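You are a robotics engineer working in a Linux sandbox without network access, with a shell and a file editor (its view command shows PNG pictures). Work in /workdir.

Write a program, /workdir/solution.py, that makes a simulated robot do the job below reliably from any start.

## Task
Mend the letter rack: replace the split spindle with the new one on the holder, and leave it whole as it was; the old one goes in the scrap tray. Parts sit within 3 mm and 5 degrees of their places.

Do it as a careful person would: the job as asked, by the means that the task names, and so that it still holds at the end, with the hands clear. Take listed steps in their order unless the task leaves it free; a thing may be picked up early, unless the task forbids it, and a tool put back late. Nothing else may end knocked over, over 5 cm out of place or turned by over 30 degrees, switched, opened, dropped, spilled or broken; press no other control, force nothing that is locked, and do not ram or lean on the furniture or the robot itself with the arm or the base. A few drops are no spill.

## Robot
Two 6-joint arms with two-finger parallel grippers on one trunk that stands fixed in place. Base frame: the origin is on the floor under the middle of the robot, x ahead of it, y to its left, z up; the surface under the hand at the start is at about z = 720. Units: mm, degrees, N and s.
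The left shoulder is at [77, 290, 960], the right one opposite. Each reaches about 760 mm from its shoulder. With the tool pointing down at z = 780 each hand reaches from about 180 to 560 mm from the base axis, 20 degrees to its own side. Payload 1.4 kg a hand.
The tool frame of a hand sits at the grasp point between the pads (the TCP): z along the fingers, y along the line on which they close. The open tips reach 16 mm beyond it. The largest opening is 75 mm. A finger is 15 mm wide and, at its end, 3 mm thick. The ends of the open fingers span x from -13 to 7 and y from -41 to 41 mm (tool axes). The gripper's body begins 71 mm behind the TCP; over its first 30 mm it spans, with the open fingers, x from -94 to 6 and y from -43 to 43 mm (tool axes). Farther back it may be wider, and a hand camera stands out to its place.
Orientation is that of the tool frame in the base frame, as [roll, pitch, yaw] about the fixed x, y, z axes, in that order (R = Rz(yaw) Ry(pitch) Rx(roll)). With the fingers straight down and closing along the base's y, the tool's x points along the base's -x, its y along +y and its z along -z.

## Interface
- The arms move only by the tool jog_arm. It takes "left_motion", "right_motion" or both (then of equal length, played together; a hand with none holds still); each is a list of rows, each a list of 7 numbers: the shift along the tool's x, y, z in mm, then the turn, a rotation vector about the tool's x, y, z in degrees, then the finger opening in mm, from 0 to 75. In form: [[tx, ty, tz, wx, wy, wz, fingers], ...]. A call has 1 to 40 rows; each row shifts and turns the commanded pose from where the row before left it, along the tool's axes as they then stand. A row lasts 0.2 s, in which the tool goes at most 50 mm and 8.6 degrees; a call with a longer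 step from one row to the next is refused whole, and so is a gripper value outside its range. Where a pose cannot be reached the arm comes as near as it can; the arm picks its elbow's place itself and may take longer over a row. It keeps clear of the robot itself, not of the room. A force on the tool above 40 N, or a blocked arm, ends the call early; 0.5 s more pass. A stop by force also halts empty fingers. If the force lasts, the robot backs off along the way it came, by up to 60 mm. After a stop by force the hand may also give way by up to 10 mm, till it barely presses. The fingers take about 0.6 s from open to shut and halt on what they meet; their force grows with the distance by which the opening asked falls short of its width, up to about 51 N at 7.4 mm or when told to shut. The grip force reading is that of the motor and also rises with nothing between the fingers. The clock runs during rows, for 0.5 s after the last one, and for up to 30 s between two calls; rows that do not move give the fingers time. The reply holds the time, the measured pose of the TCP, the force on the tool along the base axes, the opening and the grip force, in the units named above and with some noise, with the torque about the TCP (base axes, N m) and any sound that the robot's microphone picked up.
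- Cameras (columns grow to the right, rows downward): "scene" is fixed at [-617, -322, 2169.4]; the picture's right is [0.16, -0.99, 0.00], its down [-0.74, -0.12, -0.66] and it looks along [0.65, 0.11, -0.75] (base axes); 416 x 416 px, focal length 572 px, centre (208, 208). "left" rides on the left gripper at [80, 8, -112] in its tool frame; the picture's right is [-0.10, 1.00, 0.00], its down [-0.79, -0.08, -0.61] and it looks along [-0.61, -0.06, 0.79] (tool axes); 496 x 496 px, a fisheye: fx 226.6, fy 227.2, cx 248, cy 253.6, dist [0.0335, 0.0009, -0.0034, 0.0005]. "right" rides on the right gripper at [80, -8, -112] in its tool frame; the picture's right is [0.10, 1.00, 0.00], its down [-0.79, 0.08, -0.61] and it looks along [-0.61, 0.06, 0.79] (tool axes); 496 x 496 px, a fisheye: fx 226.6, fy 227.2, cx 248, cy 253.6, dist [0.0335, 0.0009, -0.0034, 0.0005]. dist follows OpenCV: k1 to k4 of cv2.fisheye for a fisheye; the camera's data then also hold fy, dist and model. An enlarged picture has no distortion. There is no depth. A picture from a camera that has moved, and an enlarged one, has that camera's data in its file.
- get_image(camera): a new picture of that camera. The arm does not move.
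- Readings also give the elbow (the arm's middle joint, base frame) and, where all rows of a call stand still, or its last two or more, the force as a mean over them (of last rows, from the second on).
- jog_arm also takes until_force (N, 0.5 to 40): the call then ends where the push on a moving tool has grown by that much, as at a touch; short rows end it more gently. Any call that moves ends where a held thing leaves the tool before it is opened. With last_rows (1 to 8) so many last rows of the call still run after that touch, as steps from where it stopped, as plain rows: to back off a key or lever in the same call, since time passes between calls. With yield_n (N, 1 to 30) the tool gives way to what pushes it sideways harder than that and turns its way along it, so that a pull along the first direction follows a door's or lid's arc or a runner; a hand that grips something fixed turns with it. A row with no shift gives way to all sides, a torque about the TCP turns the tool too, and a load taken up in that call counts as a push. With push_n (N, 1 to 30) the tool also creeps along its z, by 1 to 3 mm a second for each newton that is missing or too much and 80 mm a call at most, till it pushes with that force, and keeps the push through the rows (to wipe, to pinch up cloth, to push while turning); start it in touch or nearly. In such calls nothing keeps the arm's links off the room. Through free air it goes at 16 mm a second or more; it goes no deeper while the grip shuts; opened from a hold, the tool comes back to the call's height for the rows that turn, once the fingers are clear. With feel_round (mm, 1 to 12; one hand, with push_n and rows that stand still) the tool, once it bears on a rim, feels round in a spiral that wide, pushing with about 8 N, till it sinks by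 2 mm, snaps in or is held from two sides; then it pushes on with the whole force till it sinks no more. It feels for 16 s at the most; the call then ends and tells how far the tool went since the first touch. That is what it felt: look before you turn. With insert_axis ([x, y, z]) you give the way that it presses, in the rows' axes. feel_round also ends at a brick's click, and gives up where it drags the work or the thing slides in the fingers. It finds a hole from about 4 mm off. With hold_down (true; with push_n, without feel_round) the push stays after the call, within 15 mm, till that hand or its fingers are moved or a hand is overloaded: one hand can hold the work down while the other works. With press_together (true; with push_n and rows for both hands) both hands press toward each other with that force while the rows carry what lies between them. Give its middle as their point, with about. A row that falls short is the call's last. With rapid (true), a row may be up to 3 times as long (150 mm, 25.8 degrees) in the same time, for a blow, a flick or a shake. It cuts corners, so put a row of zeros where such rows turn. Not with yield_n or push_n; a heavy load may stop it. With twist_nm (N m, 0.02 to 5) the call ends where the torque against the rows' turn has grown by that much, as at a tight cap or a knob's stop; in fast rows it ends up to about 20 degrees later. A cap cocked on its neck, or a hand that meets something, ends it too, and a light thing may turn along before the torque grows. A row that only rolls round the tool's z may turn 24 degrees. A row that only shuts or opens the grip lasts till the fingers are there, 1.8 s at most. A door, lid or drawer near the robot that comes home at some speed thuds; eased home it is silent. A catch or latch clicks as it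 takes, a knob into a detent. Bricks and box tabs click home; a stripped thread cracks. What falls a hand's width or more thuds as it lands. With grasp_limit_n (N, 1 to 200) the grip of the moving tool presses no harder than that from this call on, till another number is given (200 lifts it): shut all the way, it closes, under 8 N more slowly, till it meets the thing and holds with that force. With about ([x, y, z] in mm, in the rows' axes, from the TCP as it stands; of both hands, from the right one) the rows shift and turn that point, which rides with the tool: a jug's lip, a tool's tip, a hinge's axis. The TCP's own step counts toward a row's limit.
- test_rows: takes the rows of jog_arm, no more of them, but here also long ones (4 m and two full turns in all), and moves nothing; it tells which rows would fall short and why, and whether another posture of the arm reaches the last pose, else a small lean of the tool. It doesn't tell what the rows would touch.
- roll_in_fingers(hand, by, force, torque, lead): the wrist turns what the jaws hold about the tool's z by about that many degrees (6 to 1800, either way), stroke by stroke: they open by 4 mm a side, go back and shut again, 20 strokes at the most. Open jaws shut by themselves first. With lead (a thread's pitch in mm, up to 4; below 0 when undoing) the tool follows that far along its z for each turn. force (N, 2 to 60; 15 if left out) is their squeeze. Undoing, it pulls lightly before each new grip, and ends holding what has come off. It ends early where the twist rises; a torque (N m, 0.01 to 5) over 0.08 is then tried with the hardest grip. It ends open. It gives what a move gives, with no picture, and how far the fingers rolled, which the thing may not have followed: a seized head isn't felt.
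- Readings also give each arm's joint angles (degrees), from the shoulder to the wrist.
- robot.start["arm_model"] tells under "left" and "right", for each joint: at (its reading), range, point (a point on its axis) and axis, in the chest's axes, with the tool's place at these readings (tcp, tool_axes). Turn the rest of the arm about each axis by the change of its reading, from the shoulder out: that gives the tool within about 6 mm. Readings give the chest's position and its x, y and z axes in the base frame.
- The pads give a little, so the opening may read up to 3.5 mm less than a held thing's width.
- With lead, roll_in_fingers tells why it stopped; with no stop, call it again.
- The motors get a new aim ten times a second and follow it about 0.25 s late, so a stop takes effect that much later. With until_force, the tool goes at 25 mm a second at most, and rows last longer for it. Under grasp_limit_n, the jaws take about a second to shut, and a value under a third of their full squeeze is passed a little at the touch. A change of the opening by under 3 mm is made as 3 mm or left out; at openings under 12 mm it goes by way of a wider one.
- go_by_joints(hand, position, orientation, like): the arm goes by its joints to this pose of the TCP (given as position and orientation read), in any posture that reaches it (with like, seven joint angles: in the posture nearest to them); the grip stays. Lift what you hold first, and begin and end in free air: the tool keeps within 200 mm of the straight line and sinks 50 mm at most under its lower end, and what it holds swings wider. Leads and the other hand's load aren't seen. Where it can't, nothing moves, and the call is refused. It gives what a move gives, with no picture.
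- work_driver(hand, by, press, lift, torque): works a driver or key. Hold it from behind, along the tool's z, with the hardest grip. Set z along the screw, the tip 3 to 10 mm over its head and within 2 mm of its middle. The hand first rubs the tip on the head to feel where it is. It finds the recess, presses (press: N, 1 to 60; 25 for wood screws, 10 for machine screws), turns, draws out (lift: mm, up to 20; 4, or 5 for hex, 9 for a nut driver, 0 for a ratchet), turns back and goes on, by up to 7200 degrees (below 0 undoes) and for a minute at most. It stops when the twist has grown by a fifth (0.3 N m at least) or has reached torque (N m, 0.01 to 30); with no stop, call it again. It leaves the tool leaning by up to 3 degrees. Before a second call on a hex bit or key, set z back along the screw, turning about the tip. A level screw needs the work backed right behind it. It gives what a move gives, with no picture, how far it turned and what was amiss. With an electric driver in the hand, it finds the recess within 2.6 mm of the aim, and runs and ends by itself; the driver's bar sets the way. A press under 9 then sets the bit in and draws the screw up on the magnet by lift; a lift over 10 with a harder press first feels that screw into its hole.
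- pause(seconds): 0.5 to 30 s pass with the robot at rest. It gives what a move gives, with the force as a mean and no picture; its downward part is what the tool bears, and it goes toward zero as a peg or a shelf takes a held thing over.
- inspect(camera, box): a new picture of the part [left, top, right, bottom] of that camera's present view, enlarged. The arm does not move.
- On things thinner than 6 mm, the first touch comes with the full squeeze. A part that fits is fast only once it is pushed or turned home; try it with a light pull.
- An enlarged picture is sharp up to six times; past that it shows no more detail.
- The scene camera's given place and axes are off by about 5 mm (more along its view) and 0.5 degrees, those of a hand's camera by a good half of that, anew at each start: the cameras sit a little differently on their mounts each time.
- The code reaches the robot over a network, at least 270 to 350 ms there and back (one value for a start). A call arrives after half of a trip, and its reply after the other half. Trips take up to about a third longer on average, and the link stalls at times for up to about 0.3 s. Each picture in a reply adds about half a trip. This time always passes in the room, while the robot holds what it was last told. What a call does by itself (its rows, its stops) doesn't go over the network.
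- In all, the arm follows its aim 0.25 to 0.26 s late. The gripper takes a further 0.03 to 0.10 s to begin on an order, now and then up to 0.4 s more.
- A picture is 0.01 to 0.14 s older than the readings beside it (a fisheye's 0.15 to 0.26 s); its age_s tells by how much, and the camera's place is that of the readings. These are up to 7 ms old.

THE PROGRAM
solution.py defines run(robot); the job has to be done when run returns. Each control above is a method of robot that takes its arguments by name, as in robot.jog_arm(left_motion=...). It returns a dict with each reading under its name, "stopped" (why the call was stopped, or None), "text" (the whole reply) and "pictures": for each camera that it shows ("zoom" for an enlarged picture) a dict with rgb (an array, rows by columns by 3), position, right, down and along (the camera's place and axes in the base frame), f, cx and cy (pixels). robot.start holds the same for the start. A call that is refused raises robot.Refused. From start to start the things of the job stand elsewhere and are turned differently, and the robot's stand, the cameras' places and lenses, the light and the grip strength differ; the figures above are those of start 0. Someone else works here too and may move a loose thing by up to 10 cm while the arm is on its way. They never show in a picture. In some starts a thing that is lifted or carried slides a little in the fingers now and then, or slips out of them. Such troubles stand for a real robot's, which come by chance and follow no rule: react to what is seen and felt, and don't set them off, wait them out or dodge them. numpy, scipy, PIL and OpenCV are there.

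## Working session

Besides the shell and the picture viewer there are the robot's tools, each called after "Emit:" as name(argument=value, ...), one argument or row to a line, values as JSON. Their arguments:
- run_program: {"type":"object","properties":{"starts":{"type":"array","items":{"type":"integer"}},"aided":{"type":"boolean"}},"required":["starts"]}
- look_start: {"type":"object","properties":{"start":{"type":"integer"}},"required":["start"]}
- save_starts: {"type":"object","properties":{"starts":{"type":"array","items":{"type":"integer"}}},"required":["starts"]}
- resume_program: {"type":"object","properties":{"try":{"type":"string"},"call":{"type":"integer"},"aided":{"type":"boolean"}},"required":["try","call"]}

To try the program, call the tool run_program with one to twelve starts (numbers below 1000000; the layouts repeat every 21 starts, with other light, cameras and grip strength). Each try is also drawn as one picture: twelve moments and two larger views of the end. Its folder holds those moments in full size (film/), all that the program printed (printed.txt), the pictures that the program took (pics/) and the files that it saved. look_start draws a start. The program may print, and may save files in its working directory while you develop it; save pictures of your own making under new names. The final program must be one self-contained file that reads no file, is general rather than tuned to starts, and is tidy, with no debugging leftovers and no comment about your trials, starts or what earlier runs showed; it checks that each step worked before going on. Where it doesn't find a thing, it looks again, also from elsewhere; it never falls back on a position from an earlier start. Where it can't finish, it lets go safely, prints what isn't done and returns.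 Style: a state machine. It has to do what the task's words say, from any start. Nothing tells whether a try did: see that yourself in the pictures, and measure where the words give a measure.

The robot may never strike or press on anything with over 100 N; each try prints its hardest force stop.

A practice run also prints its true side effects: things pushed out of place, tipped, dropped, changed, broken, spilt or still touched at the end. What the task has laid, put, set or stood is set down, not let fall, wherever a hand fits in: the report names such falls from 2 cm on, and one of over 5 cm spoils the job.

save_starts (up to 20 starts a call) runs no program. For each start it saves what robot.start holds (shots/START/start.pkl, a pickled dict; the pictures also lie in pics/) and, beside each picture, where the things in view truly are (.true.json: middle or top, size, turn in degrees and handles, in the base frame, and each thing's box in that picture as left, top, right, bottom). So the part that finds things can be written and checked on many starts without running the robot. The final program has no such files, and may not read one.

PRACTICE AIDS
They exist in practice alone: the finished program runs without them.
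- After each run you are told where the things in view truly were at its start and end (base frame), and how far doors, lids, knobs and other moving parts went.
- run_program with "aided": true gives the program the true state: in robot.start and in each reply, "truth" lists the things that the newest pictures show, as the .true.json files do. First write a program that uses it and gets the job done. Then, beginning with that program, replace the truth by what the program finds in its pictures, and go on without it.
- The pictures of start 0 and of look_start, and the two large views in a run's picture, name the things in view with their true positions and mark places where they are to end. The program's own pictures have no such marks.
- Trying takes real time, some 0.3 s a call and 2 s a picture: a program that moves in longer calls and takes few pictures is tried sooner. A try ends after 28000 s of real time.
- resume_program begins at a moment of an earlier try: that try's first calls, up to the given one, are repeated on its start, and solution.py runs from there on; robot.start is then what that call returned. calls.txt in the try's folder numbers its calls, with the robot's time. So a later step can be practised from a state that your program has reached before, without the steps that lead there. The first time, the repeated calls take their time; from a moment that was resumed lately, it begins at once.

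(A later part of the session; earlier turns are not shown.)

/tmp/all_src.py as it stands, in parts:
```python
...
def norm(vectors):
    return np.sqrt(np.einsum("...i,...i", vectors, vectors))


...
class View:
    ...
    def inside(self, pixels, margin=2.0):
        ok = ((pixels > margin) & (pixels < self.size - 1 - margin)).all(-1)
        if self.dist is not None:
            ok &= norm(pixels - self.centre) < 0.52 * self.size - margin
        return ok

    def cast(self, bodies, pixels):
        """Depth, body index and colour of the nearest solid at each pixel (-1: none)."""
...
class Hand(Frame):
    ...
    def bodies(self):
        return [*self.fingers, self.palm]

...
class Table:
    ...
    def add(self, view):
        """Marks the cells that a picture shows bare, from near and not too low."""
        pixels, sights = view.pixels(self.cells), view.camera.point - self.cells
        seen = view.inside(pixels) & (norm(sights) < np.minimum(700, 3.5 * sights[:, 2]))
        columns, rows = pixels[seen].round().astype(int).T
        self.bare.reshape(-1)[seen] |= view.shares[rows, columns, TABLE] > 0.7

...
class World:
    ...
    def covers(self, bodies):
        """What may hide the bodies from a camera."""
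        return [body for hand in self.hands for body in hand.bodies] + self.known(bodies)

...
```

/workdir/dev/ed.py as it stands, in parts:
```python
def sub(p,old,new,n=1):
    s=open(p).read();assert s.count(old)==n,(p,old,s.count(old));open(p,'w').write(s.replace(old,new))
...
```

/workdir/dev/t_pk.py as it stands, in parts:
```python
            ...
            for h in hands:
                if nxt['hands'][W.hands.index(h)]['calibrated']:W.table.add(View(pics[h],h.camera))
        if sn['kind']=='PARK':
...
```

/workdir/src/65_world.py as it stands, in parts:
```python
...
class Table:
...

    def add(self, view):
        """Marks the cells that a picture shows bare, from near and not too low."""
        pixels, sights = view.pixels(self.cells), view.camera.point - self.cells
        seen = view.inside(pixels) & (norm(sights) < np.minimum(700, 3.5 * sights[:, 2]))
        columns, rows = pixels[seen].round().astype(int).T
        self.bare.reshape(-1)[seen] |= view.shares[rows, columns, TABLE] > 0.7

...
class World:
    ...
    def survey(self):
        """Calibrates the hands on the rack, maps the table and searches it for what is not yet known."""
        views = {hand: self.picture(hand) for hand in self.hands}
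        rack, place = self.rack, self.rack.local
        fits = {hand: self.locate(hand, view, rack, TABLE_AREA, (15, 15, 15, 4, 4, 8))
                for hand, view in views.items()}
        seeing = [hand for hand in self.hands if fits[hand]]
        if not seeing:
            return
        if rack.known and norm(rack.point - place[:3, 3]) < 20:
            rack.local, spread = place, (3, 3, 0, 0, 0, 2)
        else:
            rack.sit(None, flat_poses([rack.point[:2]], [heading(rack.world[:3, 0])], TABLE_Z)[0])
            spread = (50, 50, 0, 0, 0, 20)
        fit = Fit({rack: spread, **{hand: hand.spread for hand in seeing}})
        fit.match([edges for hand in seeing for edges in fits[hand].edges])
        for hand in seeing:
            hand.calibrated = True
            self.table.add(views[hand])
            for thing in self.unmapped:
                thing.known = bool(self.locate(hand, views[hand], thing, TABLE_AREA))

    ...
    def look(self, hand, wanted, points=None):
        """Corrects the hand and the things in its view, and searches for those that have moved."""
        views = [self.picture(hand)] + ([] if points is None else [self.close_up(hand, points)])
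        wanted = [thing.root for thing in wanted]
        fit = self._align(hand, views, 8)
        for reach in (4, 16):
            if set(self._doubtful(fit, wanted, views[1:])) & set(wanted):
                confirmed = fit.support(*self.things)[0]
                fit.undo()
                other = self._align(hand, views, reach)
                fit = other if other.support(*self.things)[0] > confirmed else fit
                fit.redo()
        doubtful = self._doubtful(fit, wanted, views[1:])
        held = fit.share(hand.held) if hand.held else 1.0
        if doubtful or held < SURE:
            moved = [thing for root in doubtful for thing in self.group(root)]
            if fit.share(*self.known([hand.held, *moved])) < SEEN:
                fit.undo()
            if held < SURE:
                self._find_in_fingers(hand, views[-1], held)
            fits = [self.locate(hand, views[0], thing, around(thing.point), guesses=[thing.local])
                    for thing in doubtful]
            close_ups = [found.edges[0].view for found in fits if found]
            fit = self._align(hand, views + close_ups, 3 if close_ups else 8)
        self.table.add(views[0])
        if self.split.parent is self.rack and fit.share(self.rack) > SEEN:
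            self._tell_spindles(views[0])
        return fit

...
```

View /workdir/view/a.png

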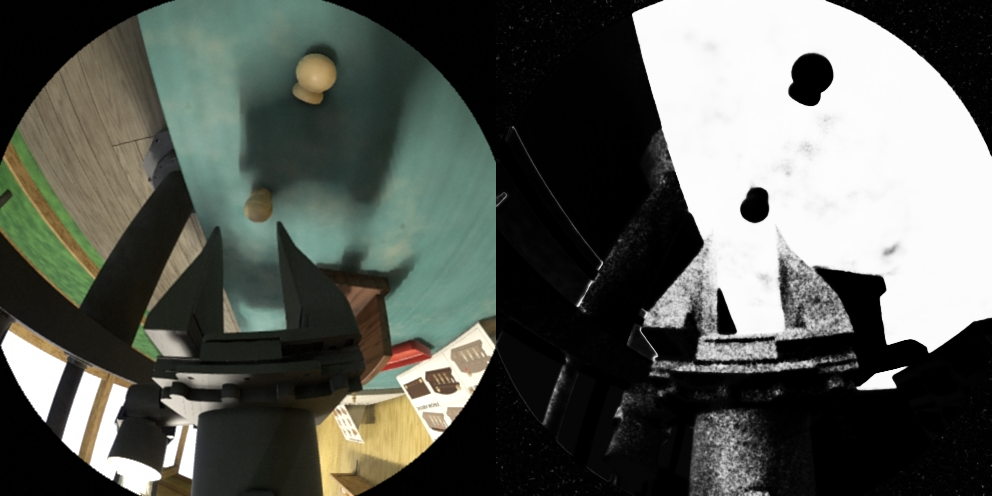

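```bash
cd /workdir; sed -n 110,289p src/40_vision.py; cat dev/ed.py
```

```text
    def cast(self, bodies, pixels):
        """Depth, body index and colour of the nearest solid at each pixel (-1: none)."""
        rays = self.rays(pixels)
        depth = np.full(len(rays), np.inf)
        owner, colour = np.full(len(rays), -1), np.full(len(rays), -1)
        for index, body in enumerate(bodies):
            back = inverse(body.world)
            eye, local = apply(back, self.camera.point), rays @ back[:3, :3].T
            for solid in body.solids:
                t = solid.hit(eye, local)
                nearer = t < depth
                depth[nearer], owner[nearer], colour[nearer] = t[nearer], index, solid.colour
        return depth, owner, colour

    def open_pixels(self, hiding):
        """A mask of the pixels that the lens shows and the hiding bodies leave open."""
        mask = np.uint8(self.inside(grid(range(self.size), range(self.size))).reshape(self.size, -1))
        for body in hiding:
            for solid in body.solids:
                points = apply(body.world, solid.cloud)
                if apply(inverse(self.camera.world), points)[:, 2].min() > 0:
                    cv2.fillConvexPoly(mask, cv2.convexHull(np.int32(self.pixels(points))), 0)
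        return mask

    def sample(self, pixels):
        pixels = np.float32(pixels)
        return cv2.remap(self.rgb, pixels[..., 0], pixels[..., 1], cv2.INTER_LINEAR,
                         borderMode=cv2.BORDER_REPLICATE)


class Edges:
    """Points along the visible outline of a body, and the picture's edges near them."""

    SPACING = 3.0

    def __init__(self, view, body, bodies):
        self.view, self.body = view, body
        eye = apply(inverse(body.world), view.camera.point)
        pieces = np.concatenate([solid.outline(eye) for solid in body.solids])
        ends = view.pixels(apply(body.world, pieces))
        run = np.r_[0, np.cumsum(np.minimum(norm(ends[:, 1] - ends[:, 0]), 3 * view.size))]
        spots = np.arange(self.SPACING / 2, run[-1], self.SPACING)
        index = np.searchsorted(run, spots) - 1
        along = pieces[index, 1] - pieces[index, 0]
        points = pieces[index, 0] + along * ((spots - run[index]) / np.diff(run)[index])[:, None]
        world = apply(body.world, points)
        pixels = view.pixels(world)
        seen = view.inside(pixels, 4)
        points, world, pixels, along = points[seen], world[seen], pixels[seen], along[seen]
        tangent = unit(view.pixels(apply(body.world, points + 0.05 * unit(along))) - pixels)
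        normal = np.stack([tangent[:, 1], -tangent[:, 0]], 1)
        hits = view.cast(bodies, np.concatenate([pixels - 0.4 * normal, pixels + 0.4 * normal]))
        depth, owner, colour = (values.reshape(2, -1) for values in hits)
        distance = norm(world - view.camera.point)
        slack = 1.0 + 12 * np.sqrt(distance / view.focal[0]) / 3
        own = (owner == bodies.index(body)) & (np.abs(depth - distance) < slack)
        keep = own.any(0) & (depth.min(0) > distance - slack)
        if isinstance(body.solids[0], Turned):
            keep &= ~own.all(0)
        self.points, self.pixels, self.normal = points[keep], pixels[keep], normal[keep]
        self.colours = colour[:, keep]
        self.scale = view.focal[0] / distance[keep]
        self.clear = (self.colours[0] != self.colours[1]) & (self.colours != HOLE).all(0)
        self.found, self.weight = self.pixels, np.zeros(len(self.points))

    def search(self, reach):
        """Looks up to reach mm across the outline for an edge with the right colours beside it. Holes are dark."""
        if not len(self.points):
            return
        reach = np.maximum(reach * self.scale, 2.0)
        half = int(min(reach.max(), 70)) + 6
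        steps = np.arange(-half, half + 1)
        spots = self.pixels[:, None] + steps[:, None] * self.normal[:, None]
        tangent = self.normal[:, None, ::-1] * [1, -1]
        rgb = sum(self.view.sample(spots + k * tangent) for k in (-1, 0, 1)) / 3
        shares = colour_shares(rgb)
        rows = np.arange(len(spots))
        own = [shares[rows, :, colour] for colour in self.colours]
        sides = [np.where(self.colours[k][:, None] < 0, (1 - own[1 - k] + shares[..., TABLE]) / 2, own[k])
                 for k in (0, 1)]
        before = (sides[0][:, :-8] + sides[0][:, 1:-7] + sides[0][:, 2:-6]) / 3
        after = (sides[1][:, 6:-2] + sides[1][:, 7:-1] + sides[1][:, 8:]) / 3
        change = rgb[:, 2:] - rgb[:, :-2]
        out_of_hole = -np.diff(np.int8(self.colours == HOLE), axis=0).T
        slope = norm(change) * (out_of_hole * change.sum(-1) >= 0)
        left, step, right = slope[:, 2:-4], slope[:, 3:-3], slope[:, 4:-2]
        steps = steps[4:-4]
        merit = np.sqrt(before * after) * step ** 2 / (step ** 2 + 12.0 ** 2)
        merit *= (step >= left) & (step > right) & self.view.inside(spots[:, 4:-4])
        best = (merit * np.maximum(1.2 - (steps / reach[:, None]) ** 2, 0)).argmax(1)
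        left, step, right, merit = (values[rows, best] for values in (left, step, right, merit))
        offset = steps[best] + 0.5 * (left - right) / np.minimum(left - 2 * step + right, -1e-6)
        merit[(np.abs(offset) > 1.1 * reach) | (merit < 0.1)] = 0
        self.found = self.pixels + self.normal * np.where(merit > 0, offset, 0)[:, None]
        self.weight = merit * np.where(self.colours[0] != self.colours[1], 1.0, 0.3)

    def misses(self):
        """Distances from the outline to the edges found, in pixels."""
        return ((self.view.pixels(apply(self.body.world, self.points)) - self.found) * self.normal).sum(1)

    def agreeing(self):
        return self.clear & (self.weight > 0) & (np.abs(self.misses()) < np.maximum(1.0, 0.6 * self.scale))


class Fit:
    """Moves frames until the outlines of bodies lie on the pictures' edges.

    free maps each frame to how far off it may be: mm along and degrees about its parent's axes.
    """

    def __init__(self, free):
        self.start = {frame: frame.state() for frame in free}
        self.free = {frame: np.array(spread, float) for frame, spread in free.items()}
        self.values = np.zeros(sum(np.count_nonzero(spread) for spread in self.free.values()))
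        self.edges = []

    def follow(self, views, bodies, hiding, reach):
        """Follows the edges up to reach mm away. Things in hiding only cover the bodies."""
        reaches = [reach]
        while reaches[-1] > 1.2:
            reaches.append(reaches[-1] * 0.6)
        for reach in [reach] + reaches + reaches[-1:]:
            self.edges = [Edges(view, body, [*bodies, *hiding]) for view in views for body in bodies]
            self.edges = [edges for edges in self.edges if len(edges.points)]
            for edges in self.edges:
                edges.search(reach)
            if self.edges:
                self._solve(reach)
        return self

    def match(self, edges):
        """Brings the outlines to edges that earlier fits have found, however far off they are."""
        self.edges = edges
        for reach in (200, 100, 50, 20, 10, 5):
            self._solve(reach)

    def undo(self):
        self._place(0 * self.values)

    def redo(self):
        self._place(self.values)

    def _place(self, values):
        used = 0
        for frame, spread in self.free.items():
            change, count = np.zeros(len(spread)), np.count_nonzero(spread)
            change[spread > 0] = values[used:used + count] * spread[spread > 0]
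            frame.adjust(self.start[frame], change)
            used += count

    def _misses(self, values):
        self._place(values)
        return np.concatenate([edges.misses() for edges in self.edges])

    def _solve(self, reach):
        weight = np.concatenate([edges.weight for edges in self.edges])
        scale = np.concatenate([edges.scale for edges in self.edges])
        noise = np.hypot(1.5, 0.6 * scale) * max(1.0, reach / 2)
        misses = self._misses(self.values)
        identity = np.eye(len(self.values))
        slopes = np.stack([self._misses(self.values + 1e-3 * row) - misses for row in identity], 1) / 1e-3
        change = np.zeros(len(self.values))
        for width in np.geomspace(0.6, 0.2, 10):
            off = (misses + slopes @ change) / np.maximum(width * reach * scale, 0.6)
            weighted = slopes.T * (weight / noise ** 2 / (1 + off ** 2) ** 2)
            change = -np.linalg.solve(weighted @ slopes + identity, weighted @ misses + self.values)
        self.values = self.values + change
        self._place(self.values)

    def support(self, *bodies):
        """How many points of the bodies' outlines the pictures confirm, and how many they should show."""
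        own = [edges for edges in self.edges if edges.body in bodies]
        return sum(edges.agreeing().sum() for edges in own), sum(edges.clear.sum() for edges in own)

    def share(self, *bodies):
        """The confirmed share of the bodies' outlines; small where little of them shows."""
        confirmed, shown = self.support(*bodies)
        return confirmed / (shown + 4)


def sub(p,old,new,n=1):
    s=open(p).read();assert s.count(old)==n,(p,old,s.count(old));open(p,'w').write(s.replace(old,new))
def span(p,a,b,new):
    s=open(p).read();i=s.index(a);j=s.index(b,i) if b else len(s);open(p,'w').write(s[:i]+new+s[j:])
G,SO,K,M,V,SE,H,W,P,MO,J=['/workdir/src/'+f+'.py' for f in '10_geom 20_solids 25_kinematics 30_models 40_vision 45_search 60_hand 65_world 70_plan 80_motion 90_job'.split()]
```

```bash
cd /workdir; cat src/10_geom.py src/20_solids.py src/25_kinematics.py src/45_search.py
```

```text
import enum
import functools
import itertools
import re

import cv2
import numpy as np
from scipy.spatial import ConvexHull
from scipy.spatial.distance import cdist
from scipy.spatial.transform import Rotation

# ----------------------------------------------------------------------------
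# Poses: 4 x 4 matrices, millimetres and degrees
# ----------------------------------------------------------------------------

UP = np.array([0.0, 0.0, 1.0])


def rot(vector):
    """Rotation matrix of a rotation vector."""
    return cv2.Rodrigues(np.radians(np.asarray(vector, float)))[0]


def rotvec(matrix):
    return np.degrees(Rotation.from_matrix(matrix[..., :3, :3]).as_rotvec())


def nearest_rotation(axes):
    return Rotation.from_matrix(np.array(axes, float).T).as_matrix()


def pose(point=(0, 0, 0), rotation=None):
    T = np.eye(4)
    T[:3, 3] = point
    if rotation is not None:
        T[:3, :3] = rotation
    return T


def turned(vector):
    return pose(rotation=rot(vector))


def flat_poses(spots, yaws, z):
    """Level poses at height z, for every spot (x, y) with every yaw."""
    poses = np.tile([pose([0, 0, z], rot([0, 0, yaw])) for yaw in yaws], (len(spots), 1, 1, 1))
    poses[..., :2, 3] = np.asarray(spots)[:, None]
    return poses.reshape(-1, 4, 4)


def grid(xs, ys):
    return np.stack(np.meshgrid(xs, ys, indexing="ij"), -1).reshape(-1, 2).astype(float)


def inverse(T):
    return pose(-T[:3, :3].T @ T[:3, 3], T[:3, :3].T)


def apply(T, points):
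    """Points moved by one pose, or by each of a stack of poses."""
    points = np.asarray(points, float)
    shift = T[..., None, :3, 3] if points.ndim > 1 else T[..., :3, 3]
    return points @ np.swapaxes(T[..., :3, :3], -1, -2) + shift


def shifted(T, shift):
    return pose(shift) @ T


def norm(vectors):
    return np.sqrt(np.einsum("...i,...i", vectors, vectors))


def unit(vectors):
    return vectors / np.maximum(norm(vectors)[..., None], 1e-9)


def turn_between(A, B):
    """The angle between the orientations of poses."""
    return np.degrees(np.arccos(np.clip(((A[..., :3, :3] * B[..., :3, :3]).sum((-1, -2)) - 1) / 2, -1, 1)))


def between(A, B, part):
    """The pose that lies some part of the way from A to B."""
    return pose(A[:3, 3] + part * (B - A)[:3, 3], rot(part * rotvec(B @ inverse(A))) @ A[:3, :3])


def line(A, B, count):
    """That many evenly spaced poses after A, the last of them B."""
    return np.array([between(A, B, part) for part in np.arange(1, count + 1) / count])


def heading(vector):
    return float(np.degrees(np.arctan2(vector[1], vector[0])))


def lean(T):
    """Angle between a pose's z axis and the vertical."""
    return float(np.degrees(np.arccos(np.clip(T[2, 2], -1, 1))))


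def turn_onto(a, b):
    """The smallest rotation that takes direction a to direction b."""
    axis = np.cross(a, b)
    return rot(unit(axis) * np.degrees(np.arctan2(norm(axis), a @ b)))


class Frame:
    """A pose that may ride on another one."""

    def __init__(self, local=None, parent=None):
        self.local = np.eye(4) if local is None else local
        self.parent = parent

    @property
    def world(self):
        return self.local if self.parent is None else self.parent.world @ self.local

    @property
    def point(self):
        return self.world[:3, 3]

    def state(self):
        return self.local

    def adjust(self, state, change):
        """Sets the frame to an earlier state, changed along and about its parent's axes."""
        self.local = pose(state[:3, 3] + change[:3], rot(change[3:]) @ state[:3, :3])

    def ride_on(self, parent):
        world = self.world
        self.parent = parent
        self.local = world if parent is None else inverse(parent.world) @ world


# ----------------------------------------------------------------------------
# Solids, for seeing and for keeping clear
# ----------------------------------------------------------------------------

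TABLE, DARK, PALE, GREY, RED, PAPER, OTHER, WORN, HOLE = range(9)


class Block:
    """The convex hull of some corners."""

    def __init__(self, corners, colour):
        corners = np.asarray(corners, float)
        hull = ConvexHull(corners)
        self.colour = colour
        self.planes = np.unique(hull.equations.round(6), axis=0)
        edges = []
        for i, neighbours in enumerate(hull.neighbors):
            for j in neighbours[neighbours > i]:
                if hull.equations[i, :3] @ hull.equations[j, :3] < 0.9999:
                    ends = corners[np.intersect1d(hull.simplices[i], hull.simplices[j])]
                    edges.append((ends, hull.equations[[i, j]]))
        self.edges = np.array([ends for ends, _ in edges])
        self.sides = np.array([sides for _, sides in edges])
        self.cloud = np.unique(np.concatenate(
            [np.linspace(a, b, 2 + int(norm(b - a) / 60)) for a, b in self.edges]).round(3), axis=0)

    @classmethod
    def box(cls, xs, ys, zs, colour):
        return cls(list(itertools.product(xs, ys, zs)), colour)

    def hit(self, eye, rays):
        """Distance along each ray to the surface, infinite for a miss."""
        rate = rays @ self.planes[:, :3].T
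        reach = -(self.planes[:, :3] @ eye + self.planes[:, 3]) / np.where(rate == 0, 1e-12, rate)
        enter = np.where(rate < 0, reach, -np.inf).max(1)
        leave = np.where(rate >= 0, reach, np.inf).min(1)
        return np.where((enter < leave) & (enter > 0), enter, np.inf)

    def outline(self, eye):
        """Line pieces that may show as edges from the eye."""
        facing = self.sides[..., :3] @ eye + self.sides[..., 3] > 0
        sharp = (self.sides[:, 0, :3] * self.sides[:, 1, :3]).sum(1) < 0.5
        return self.edges[facing.any(1) & (sharp | ~facing.all(1))]

    def distance(self, points):
        return (points @ self.planes[:, :3].T + self.planes[:, 3]).max(-1)


class Turned:
    """A solid of revolution about z, from (height, radius) pairs, moved along x."""

    def __init__(self, profile, colour, x=0.0):
        self.z, self.r = np.array(profile, float).T
        self.colour = colour
        self.origin = np.array([x, 0.0, 0.0])
        rising = np.diff(self.z) > 0
        self.cones = np.array([self.z[:-1], self.z[1:], self.r[:-1], self.r[1:]])[:, rising]
        self.hull = np.array([[self.z[0]], [self.z[-1]], [self.r.max()], [self.r.max()]])
        self.slopes = np.r_[np.pi / 2, np.arctan2(np.diff(self.r), np.diff(self.z)), -np.pi / 2]
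        turn = np.radians(np.arange(0, 361, 15))
        rims = np.stack([np.outer(self.r, np.cos(turn)), np.outer(self.r, np.sin(turn)),
                         np.outer(self.z, np.ones_like(turn))], -1)
        self.rims = np.stack([rims[:, :-1], rims[:, 1:]], 2)
        cloud = np.array([(x + r * np.cos(a), r * np.sin(a), z) for z, r in profile for a in turn[:-1:3]])
        self.cloud = cloud[ConvexHull(cloud).vertices]

    @staticmethod
    def _hit_cones(cones, eye, rays):
        z0, z1, r0, r1 = cones
        rise = np.where(rays[:, 2:] == 0, 1e-12, rays[:, 2:])
        low, high = np.sort([(z0 - eye[2]) / rise, (z1 - eye[2]) / rise], axis=0)
        slope = (r1 - r0) / (z1 - z0)
        radius = r0 + slope * (eye[2] - z0)
        a = (rays[:, :2] ** 2).sum(1)[:, None] - (slope * rise) ** 2
        b = (rays[:, :2] @ eye[:2])[:, None] - radius * slope * rise
        c = eye[:2] @ eye[:2] - radius ** 2
        square = b * b - a * c
        side = c / (np.sqrt(np.maximum(square, 0)) - b + 1e-12)
        t = np.where((square > 0) & (side >= low) & (side <= high), side, np.inf)
        t = np.where((a * low + 2 * b) * low + c <= 0, low, t)
        return np.where(t > 0, t, np.inf).min(1)

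    def hit(self, eye, rays):
        eye = eye - self.origin
        t = self._hit_cones(self.hull, eye, rays)
        near = np.isfinite(t)
        t[near] = self._hit_cones(self.cones, eye, rays[near])
        return t

    def outline(self, eye):
        eye = eye - self.origin
        z0, z1, r0, r1 = self.cones
        cosine = (r0 + (r1 - r0) / (z1 - z0) * (eye[2] - z0)) / max(norm(eye[:2]), 1e-6)
        middles = self.rims.mean(2)
        sight = eye - middles
        outward = (sight * unit(middles * [1, 1, 0])).sum(-1)
        below, above = (outward * np.cos(slope[:, None]) > sight[..., 2] * np.sin(slope[:, None])
                        for slope in (self.slopes[:-1], self.slopes[1:]))
        bend = -np.diff(self.slopes)[:, None]
        pieces = [self.rims[(bend > 0) & (below != above) | (bend > 0.4) & below]]
        for sign in (1, -1):
            turn = np.arctan2(eye[1], eye[0]) + sign * np.arccos(np.clip(cosine, -1, 1))
            ends = [np.stack([r * np.cos(turn), r * np.sin(turn), z], 1) for z, r in ((z0, r0), (z1, r1))]
            pieces.append(np.stack(ends, 1)[np.abs(cosine) < 1])
        return np.concatenate(pieces) + self.origin

    def distance(self, points):
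        points = points - self.origin
        out = norm(points[..., :2]) - np.interp(points[..., 2], self.z, self.r)
        over = np.maximum(self.z[0] - points[..., 2], points[..., 2] - self.z[-1])
        return np.where((out > 0) & (over > 0), np.hypot(out, over), np.maximum(out, over))


class Body(Frame):
    """A rigid thing made of solids."""

    def __init__(self, name, solids, local=None, parent=None):
        super().__init__(local, parent)
        self.name = name
        self.solids = solids
        self.colour = solids[0].colour
        self.cloud = np.concatenate([solid.cloud for solid in solids])
        self.box = np.array([self.cloud.min(0), self.cloud.max(0)])
        self.centre, self.size = self.box.mean(0), norm(self.box[1] - self.box[0])

    @property
    def middle(self):
        return apply(self.world, self.centre)

    def distance(self, points):
        points = apply(inverse(self.world), points)
        return np.min([solid.distance(points) for solid in self.solids], axis=0)


# ----------------------------------------------------------------------------
# The arms' kinematics
# ----------------------------------------------------------------------------

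SIDES = {"left": 1, "right": -1}
JOINTS = [0, 1, 3, 4, 5, 6]
STIFFNESS = np.array([80, 80, 80, 10, 10, 10]) * 1e3 * np.pi / 180  # N mm per degree
MOST_LEAD, MOST_SWING = 20.0, 225.0  # degrees by which a joint's aim may lead it, and mm for the tool's aim
MOST_FORCE = 34.0


def hand_rotation(azimuth, tilt, roll=0.0):
    """Fingers leaning from straight down by tilt towards azimuth; they close level when roll is 0."""
    return rot([0, 0, azimuth]) @ rot([0, -tilt, 0]) @ np.diag([-1.0, 1, -1]) @ rot([0, 0, roll])


class Arm:
    """Forward and inverse kinematics, from the robot's own description of an arm."""

    def __init__(self, start, name):
        model = start["arm_model"][name]
        chest = pose(start["chest position"], np.array(start["chest axes"]).T)
        self.side = SIDES[name]
        self.at = np.array(model["at"])[JOINTS]
        self.limits = np.array(model["range"])[JOINTS]
        points = apply(chest, np.array(model["point"])[JOINTS])
        axes = unit(np.array(model["axis"])[JOINTS]) @ chest[:3, :3].T
        self.screws = np.zeros((6, 4, 4))
        self.screws[:, :3, :3] = np.cross(np.eye(3), axes[:, None])
        self.screws[:, :3, 3] = np.cross(points, axes)
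        self.tool = chest @ pose(model["tcp"], nearest_rotation(model["tool_axes"]))
        square = [0, 0, 90, 90, 90, 0]
        points = np.array([apply(T, point) for T, point in zip(self._links(square), points)])
        self.base = np.r_[points[0, :2], points[1, 2]]
        self.offset = points[1, 0] - points[0, 0]
        self.upper = points[2, 2] - points[1, 2]
        self.fore = (points[3] - points[2])[[0, 2]]
        self.link = points[3, 2] - points[4, 2]
        self.wrist = apply(inverse(self.forward(square)), np.r_[points[5, :2], points[4, 2]])

    def _links(self, angles):
        turns = np.moveaxis(np.radians(angles - self.at), -1, 0)[..., None, None]
        return list(itertools.accumulate((np.eye(4) + np.sin(turn) * screw + (1 - np.cos(turn)) * (screw @ screw)
                                          for turn, screw in zip(turns, self.screws)), np.matmul))

    def forward(self, angles):
        return self._links(angles)[-1] @ self.tool

    def solve(self, T, errors=0.0):
        """Joint readings for poses, the least room to a joint's end (below 0: out of reach), and the
        places of the elbow, the two wrist joints and the wrist's motor."""
        R = T[..., :3, :3]
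        wrist = T[..., :3, 3] + R @ self.wrist - self.base
        out = unit(wrist * [1, 1, 0])
        fingers = R[..., 2]
        pitch = np.arctan2((fingers * out).sum(-1), -fingers[..., 2])
        aside = np.arcsin(np.clip((fingers * np.cross(UP, out)).sum(-1), -1, 1))
        far = norm(wrist[..., :2]) - self.offset - self.link * np.sin(pitch)
        high = wrist[..., 2] + self.link * np.cos(pitch)
        fore = norm(self.fore)
        cosine = (far ** 2 + high ** 2 - self.upper ** 2 - fore ** 2) / (2 * self.upper * fore)
        bend = np.arccos(np.clip(cosine, -1, 1))
        shoulder = np.arctan2(far, high) - np.arctan2(fore * np.sin(bend), self.upper + fore * np.cos(bend))
        elbow = bend + np.arctan2(self.fore[1], self.fore[0])
        axis = out * np.cos(pitch)[..., None] + UP * np.sin(pitch)[..., None]
        roll = np.arctan2((R[..., 1] * axis).sum(-1), -(R[..., 0] * axis).sum(-1))
        angles = np.degrees(np.stack([
            -self.side * np.arctan2(out[..., 1], out[..., 0]), shoulder, elbow,
            np.pi - pitch - shoulder - elbow, np.pi / 2 + self.side * aside, -self.side * roll], -1)) - errors
        room = np.minimum(angles - self.limits[:, 0], self.limits[:, 1] - angles).min(-1)
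        room = np.minimum(room, (np.degrees(bend) - 14) / 2 - 100 * np.maximum(cosine - 1, 0))
        spots = [(self.upper * np.sin(shoulder), self.upper * np.cos(shoulder)), (far, high)]
        joints = [out * (self.offset + a)[..., None] + UP * b[..., None] for a, b in spots]
        return angles, room, np.stack([*joints, wrist, wrist + 62 * axis], -2) + self.base

    def give(self, angles, point, force):
        """How far the joints' aims must lead for the hand to push with a force at a point of the tool."""
        moved = apply(self.forward(angles[..., None, :] + 0.01 * np.eye(7, 6)), point)
        return (moved[..., :6, :] - moved[..., 6:, :]) @ force / np.radians(0.01) / STIFFNESS

    def strength(self, T, way):
        """How hard the fingertips can push upwards (way 1) or downwards (way -1) at poses."""
        angles = self.solve(T)[0]
        lead = self.give(angles, [0, 0, 16], way * UP)
        room = np.where(lead > 0, self.limits[:, 1] - angles, angles - self.limits[:, 0]) - 3
        swing = norm((self.forward(angles + lead) - self.forward(angles))[..., :3, 3])
        most = (np.minimum(room, MOST_LEAD) / np.maximum(np.abs(lead), 1e-6)).min(-1)
        return np.minimum(np.minimum(most, MOST_SWING / swing), MOST_FORCE)


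class Search:
    """Finds poses in which a group of bodies covers a patch of its colour on the table."""

    CANVAS = 72

    def __init__(self, view, bodies, hiding):
        self.view = view
        root, colour = inverse(bodies[0].world), bodies[0].colour
        self.clouds = [apply(root @ body.world, solid.cloud)
                       for body in bodies for solid in body.solids if solid.colour == colour]
        grounds = [TABLE, RED, DARK] if colour in (PALE, WORN) else [TABLE]
        ground = view.shares[..., grounds].sum(-1)
        if colour == WORN:
            ground -= view.shares[..., DARK] * view.open_pixels([body for body in hiding if body.colour == DARK])
        hiding = [body for body in hiding if body.colour not in grounds]
        self.odds = (view.shares[..., colour] - ground) * view.open_pixels(hiding)

    def _mean_odds(self, poses, points):
        pixels = np.clip(self.view.pixels(apply(poses, points)).round(), 0, self.view.size - 1).astype(int)
        return self.odds[pixels[..., 1], pixels[..., 0]].mean(-1)

    def contrast(self, poses):
        """How much more the silhouette has of the colour than the band round it, up to 2."""
        pixels = self.view.pixels(apply(poses, np.concatenate(self.clouds))).clip(-3000, 3000)
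        cuts = np.cumsum([len(cloud) for cloud in self.clouds])[:-1]
        shape, scores = (self.CANVAS, self.CANVAS), []
        for spots in pixels:
            low, high = spots.min(0), spots.max(0)
            scale = 0.8 * self.CANVAS / max((high - low).max(), 1.0)
            shift = self.CANVAS / 2 - scale * (low + high) / 2
            odds = cv2.warpAffine(self.odds, np.c_[scale * np.eye(2), shift], shape)
            inside = np.zeros(shape, np.uint8)
            for corners in np.split(np.int32(16 * (spots * scale + shift)), cuts):
                cv2.fillConvexPoly(inside, cv2.convexHull(corners), 1, shift=4)
            band = cv2.dilate(inside, np.ones((11, 11))) - inside
            scores.append(cv2.mean(odds, inside)[0] - cv2.mean(odds, band)[0])
        return np.array(scores)

    def _climb(self, T, step, turn):
        for _ in range(14):
            moves = [(x * step, y * step, 0) for x, y in grid((-1, 0, 1), (-1, 0, 1))]
            poses = [shifted(T, move) for move in moves]
            poses += [pose(T[:3, 3], rot([0, 0, yaw]) @ T[:3, :3]) for yaw in (-turn, turn) if turn]
            scores = self.contrast(np.array(poses))
            if scores.max() <= scores[4]:
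                step, turn = step / 2, turn / 2
            T = poses[scores.argmax()]
        return scores.max(), T

    def find(self, rest, period, area):
        """The best few poses within an area, for bodies that lie as in rest and look alike after a period."""
        cloud = apply(rest, np.concatenate(self.clouds))
        low, high = cloud.min(0), cloud.max(0)
        step = np.sqrt(np.prod((high - low)[:2])) / 5
        spots = grid(*(np.arange(a, b, step) for a, b in area))
        cores = np.concatenate([(3 * part[::max(len(part) // 8, 1)] + part.mean(0)) / 4 for part in self.clouds])
        centres = np.array([part.mean(0) for part in self.clouds]) if self.clouds[1:] else cores
        poses = (flat_poses(spots, [yaw], TABLE_Z) @ rest for yaw in range(0, max(period, 1), 15))
        poses = np.concatenate([some[self._mean_odds(some, centres) > 0.05] for some in poses])
        if not len(poses):
            return []
        around = [(x, y, 0) for x, y in grid(*np.linspace(low - step, high + step, 3).T[:2])]
        around = apply(inverse(rest), np.delete(around, 4, 0))
        merit = self._mean_odds(poses, cores) - self._mean_odds(poses, around)
        poses = poses[np.argsort(-merit)[:400]]
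        picked = []
        for T in poses[np.argsort(-self.contrast(poses))]:
            if all(norm(apply(T, self.clouds[0]) - apply(other, self.clouds[0])).mean() > 3 * step
                   for other in picked):
                picked.append(T)
            if len(picked) == 3:
                break
        if period:
            middle = apply(picked[0] @ inverse(rest), (low + high) / 2)
            picked.append(pose(middle) @ turned([0, 0, period / 2]) @ pose(-middle) @ picked[0])
        found = [self._climb(T, step / 2, 8.0 * (period > 0)) for T in picked]
        return [T for contrast, T in found if contrast > max(0.3, max(best for best, _ in found) - 0.5)]
```

```bash
cd /workdir/dev; python3 - <<'EOF'
from ed import *
sub(W,'''    def add(self, view):
        """Marks the cells that a picture shows bare, from near and not too low."""
        pixels, sights = view.pixels(self.cells), view.camera.point - self.cells
        seen = view.inside(pixels) & (norm(sights) < np.minimum(700, 3.5 * sights[:, 2]))
''','''    def add(self, view, hiding):
        """Marks the cells that a picture shows bare, from near, not too low and not behind the hiding bodies."""
        pixels, sights = view.pixels(self.cells), view.camera.point - self.cells
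        seen = view.inside(pixels) & (norm(sights) < np.minimum(700, 3.5 * sights[:, 2]))
        seen[seen] = view.cast(hiding, pixels[seen])[1] < 0
''')
sub(W,"self.table.add(views[hand])","self.table.add(views[hand], self.covers([]))")
sub(W,"self.table.add(views[0])","self.table.add(views[0], self.covers([]))")
EOF
sed -i 's/W.table.add(View(pics\[h\],h.camera))/W.table.add(View(pics[h],h.camera),W.covers([]))/' t_pk.py
(O=a python3 t_pk.py 029 70 71 72 73 74 75 > /tmp/pa.txt 2>&1 & O=b python3 t_pk.py 029 76 77 78 79 80 81 > /tmp/pb.txt 2>&1; wait); cat /tmp/pa.txt /tmp/pb.txt; cd ..; python3 -c "
import cv2,numpy as np
cv2.imwrite('view/a.png',cv2.resize(np.vstack([cv2.imread('view/a.png'),cv2.imread('view/b.png')]),None,fx=.75,fy=.75,interpolation=3))"; for r in 027 028 029; do python3 dev/judge.py $r | cut -c1-70; done
```

```text
70 | fin [475. 175.] lean0 in194 reach433 unex277 0.6s | fin [ 425. -100.] lean0 in150 reach416 unex141 0.7s | rai [400. 300.] lean0 in117 reach340 unex114 0.7s
71 | fin [475. 150.] lean0 in330 reach441 unex174 0.6s | fin [ 475. -100.] lean0 in159 reach461 unex163 0.6s | rai [275. 400.] lean0 in155 reach237 unex128 0.7s
72 | fin [300.  75.] lean0 in146 reach329 unex146 0.7s | fin [ 500. -150.] lean0 in145 reach465 unex75 0.5s | rai [ 500. -225.] lean0 in91 reach446 unex70 0.7s | rai [ 500. -225.] lean0 in91 reach446 unex70 0.7s
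73 | fin [325.  75.] lean0 in160 reach348 unex306 0.8s | fin [ 500. -150.] lean0 in127 reach465 unex72 0.5s | rai [275.  25.] lean0 in90 reach349 unex66 0.7s
74 | fin [400.  25.] lean0 in187 reach437 unex144 0.7s | fin [ 550. -300.] lean0 in61 reach490 unex55 0.6s | rai [ 500. -250.] lean0 in99 reach443 unex54 0.7s
75 | fin [ 475. -125.] lean0 in138 reach450 unex471 0.6s | fin [475. -50.] lean0 in192 reach484 unex166 0.6s | rai [325. 400.] lean0 in205 reach283 unex117 0.6s
76 | fin [275.  75.] lean0 in129 reach312 unex213 0.7s
77 | fin [350.  25.] lean0 in74 reach400 unex12 0.7s | fin [ 400. -150.] lean0 in232 reach372 unex12 0.8s | rai [ 325. -225.] lean0 in205 reach275 unex0 0.7s
78 | fin [ 375. -150.] lean0 in165 reach349 unex75 0.8s | fin [450.  75.] lean0 in163 reach450 unex75 0.7s | rai [500. 225.] lean0 in95 reach446 unex71 0.7s
79 | fin [ 500. -325.] lean0 in192 reach441 unex16 0.6s | fin [ 475. -300.] lean0 in168 reach415 unex5 0.5s | rai [ 475. -375.] lean0 in165 reach422 unex5 0.6s
80 | fin [600. 275.] lean0 in79 reach541 unex29 0.6s | fin [425. -75.] lean0 in195 reach429 unex0 0.7s | rai [375. -75.] lean0 in157 reach387 unex0 0.7s
81 | fin [525. 400.] lean0 in165 reach475 unex87 0.6s | fin [500. 350.] lean0 in141 reach443 unex79 0.6s | rai [400. 200.] lean0 in43 reach354 unex79 0.7s
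027_start46 worst 1.5 tilt 0 rail tilt 0 yaw 0.0 split [-16. -13.   0.
027_start47 worst 1.0 tilt 0 rail tilt 0 yaw 0.0 split [ 7. 22.  0.] O
027_start48 worst 1.1 tilt 0 rail tilt 0 yaw 0.0 split [ 10. -21.   0.
027_start49 worst 0.8 tilt 0 rail tilt 0 yaw -1.0 split [-7. 21.  0.] 
027_start50 worst 1.0 tilt 0 rail tilt 0 yaw 0.0 split [ 17. -15.   0.
027_start51 worst 1.4 tilt 0 rail tilt 0 yaw 0.0 split [18.  8.  0.] O
027_start52 worst 0.6 tilt 0 rail tilt 0 yaw 0.0 split [21.  9.  0.] O
027_start53 worst 0.7 tilt 0 rail tilt 0 yaw 0.0 split [25.  4.  0.] O
027_start54 worst 0.7 tilt 0 rail tilt 0 yaw 0.0 split [  8. -24.   0.
027_start55 worst 1.1 tilt 0 rail tilt 0 yaw 0.0 split [ 19. -12.   0.
027_start56 worst 0.6 tilt 0 rail tilt 0 yaw 0.0 split [10.  3.  0.] O
027_start57 worst 0.5 tilt 0 rail tilt 0 yaw 0.0 split [-6.  1.  0.] O
028_start58 worst 1.6 tilt 0 rail tilt 0 yaw 0.0 split [20. 14.  0.] O
028_start59 worst 1.2 tilt 0 rail tilt 0 yaw 1.0 split [27. 12.  0.] O
028_start60 worst 1.1 tilt 0 rail tilt 0 yaw 0.0 split [-20. -16.   0.
028_start61 worst 0.6 tilt 0 rail tilt 0 yaw 0.0 split [ 11. -18.   0.
028_start62 worst 0.9 tilt 0 rail tilt 0 yaw 0.0 split [  9. -19.   0.
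028_start63 worst 0.9 tilt 0 rail tilt 0 yaw 0.0 split [ 7. 23.  0.] O
028_start64 worst 1.0 tilt 0 rail tilt 0 yaw 0.0 split [ 0. -7.  0.] O
028_start65 worst 0.8 tilt 0 rail tilt 0 yaw 0.0 split [25. -1.  0.] O
028_start66 worst 0.6 tilt 0 rail tilt 0 yaw 0.0 split [ 11. -18.   0.
028_start67 worst 80.5 tilt 76 rail tilt 0 yaw 0.0 split [-18. -13.   
028_start68 worst 147.7 tilt 0 rail tilt 0 yaw 0.0 split [13. 18.  0.]
028_start69 worst 0.7 tilt 0 rail tilt 0 yaw 0.0 split [  9. -19.   0.
029_start70 worst 0.8 tilt 0 rail tilt 0 yaw -1.0 split [-3. 23.  0.] 
029_start71 worst 0.8 tilt 0 rail tilt 0 yaw -180.0 split [ 11. -18.  
029_start72 worst 1.4 tilt 0 rail tilt 180 yaw -180.0 split [19.  8.  
029_start73 worst 1.0 tilt 0 rail tilt 0 yaw 0.0 split [20.  9.  0.] O
029_start74 worst 147.3 tilt 0 rail tilt 0 yaw 0.0 split [21.  8.  0.]
029_start75 worst 1.3 tilt 0 rail tilt 0 yaw 0.0 split [ 4. 22.  0.] O
029_start76 worst 148.9 tilt 0 rail tilt 0 yaw 0.0 split [ 109. -199. 
029_start77 worst 1.0 tilt 0 rail tilt 0 yaw -180.0 split [16.  0.  0.
029_start78 worst 1.2 tilt 0 rail tilt 0 yaw 0.0 split [-5.  3.  0.] O
029_start79 worst 1.2 tilt 0 rail tilt 0 yaw 0.0 split [-20.  -4.   0.
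029_start80 worst 1.2 tilt 0 rail tilt 0 yaw -1.0 split [ -3. -23.   0
029_start81 worst 0.8 tilt 0 rail tilt 0 yaw 0.0 split [-16. -18.   0.
```

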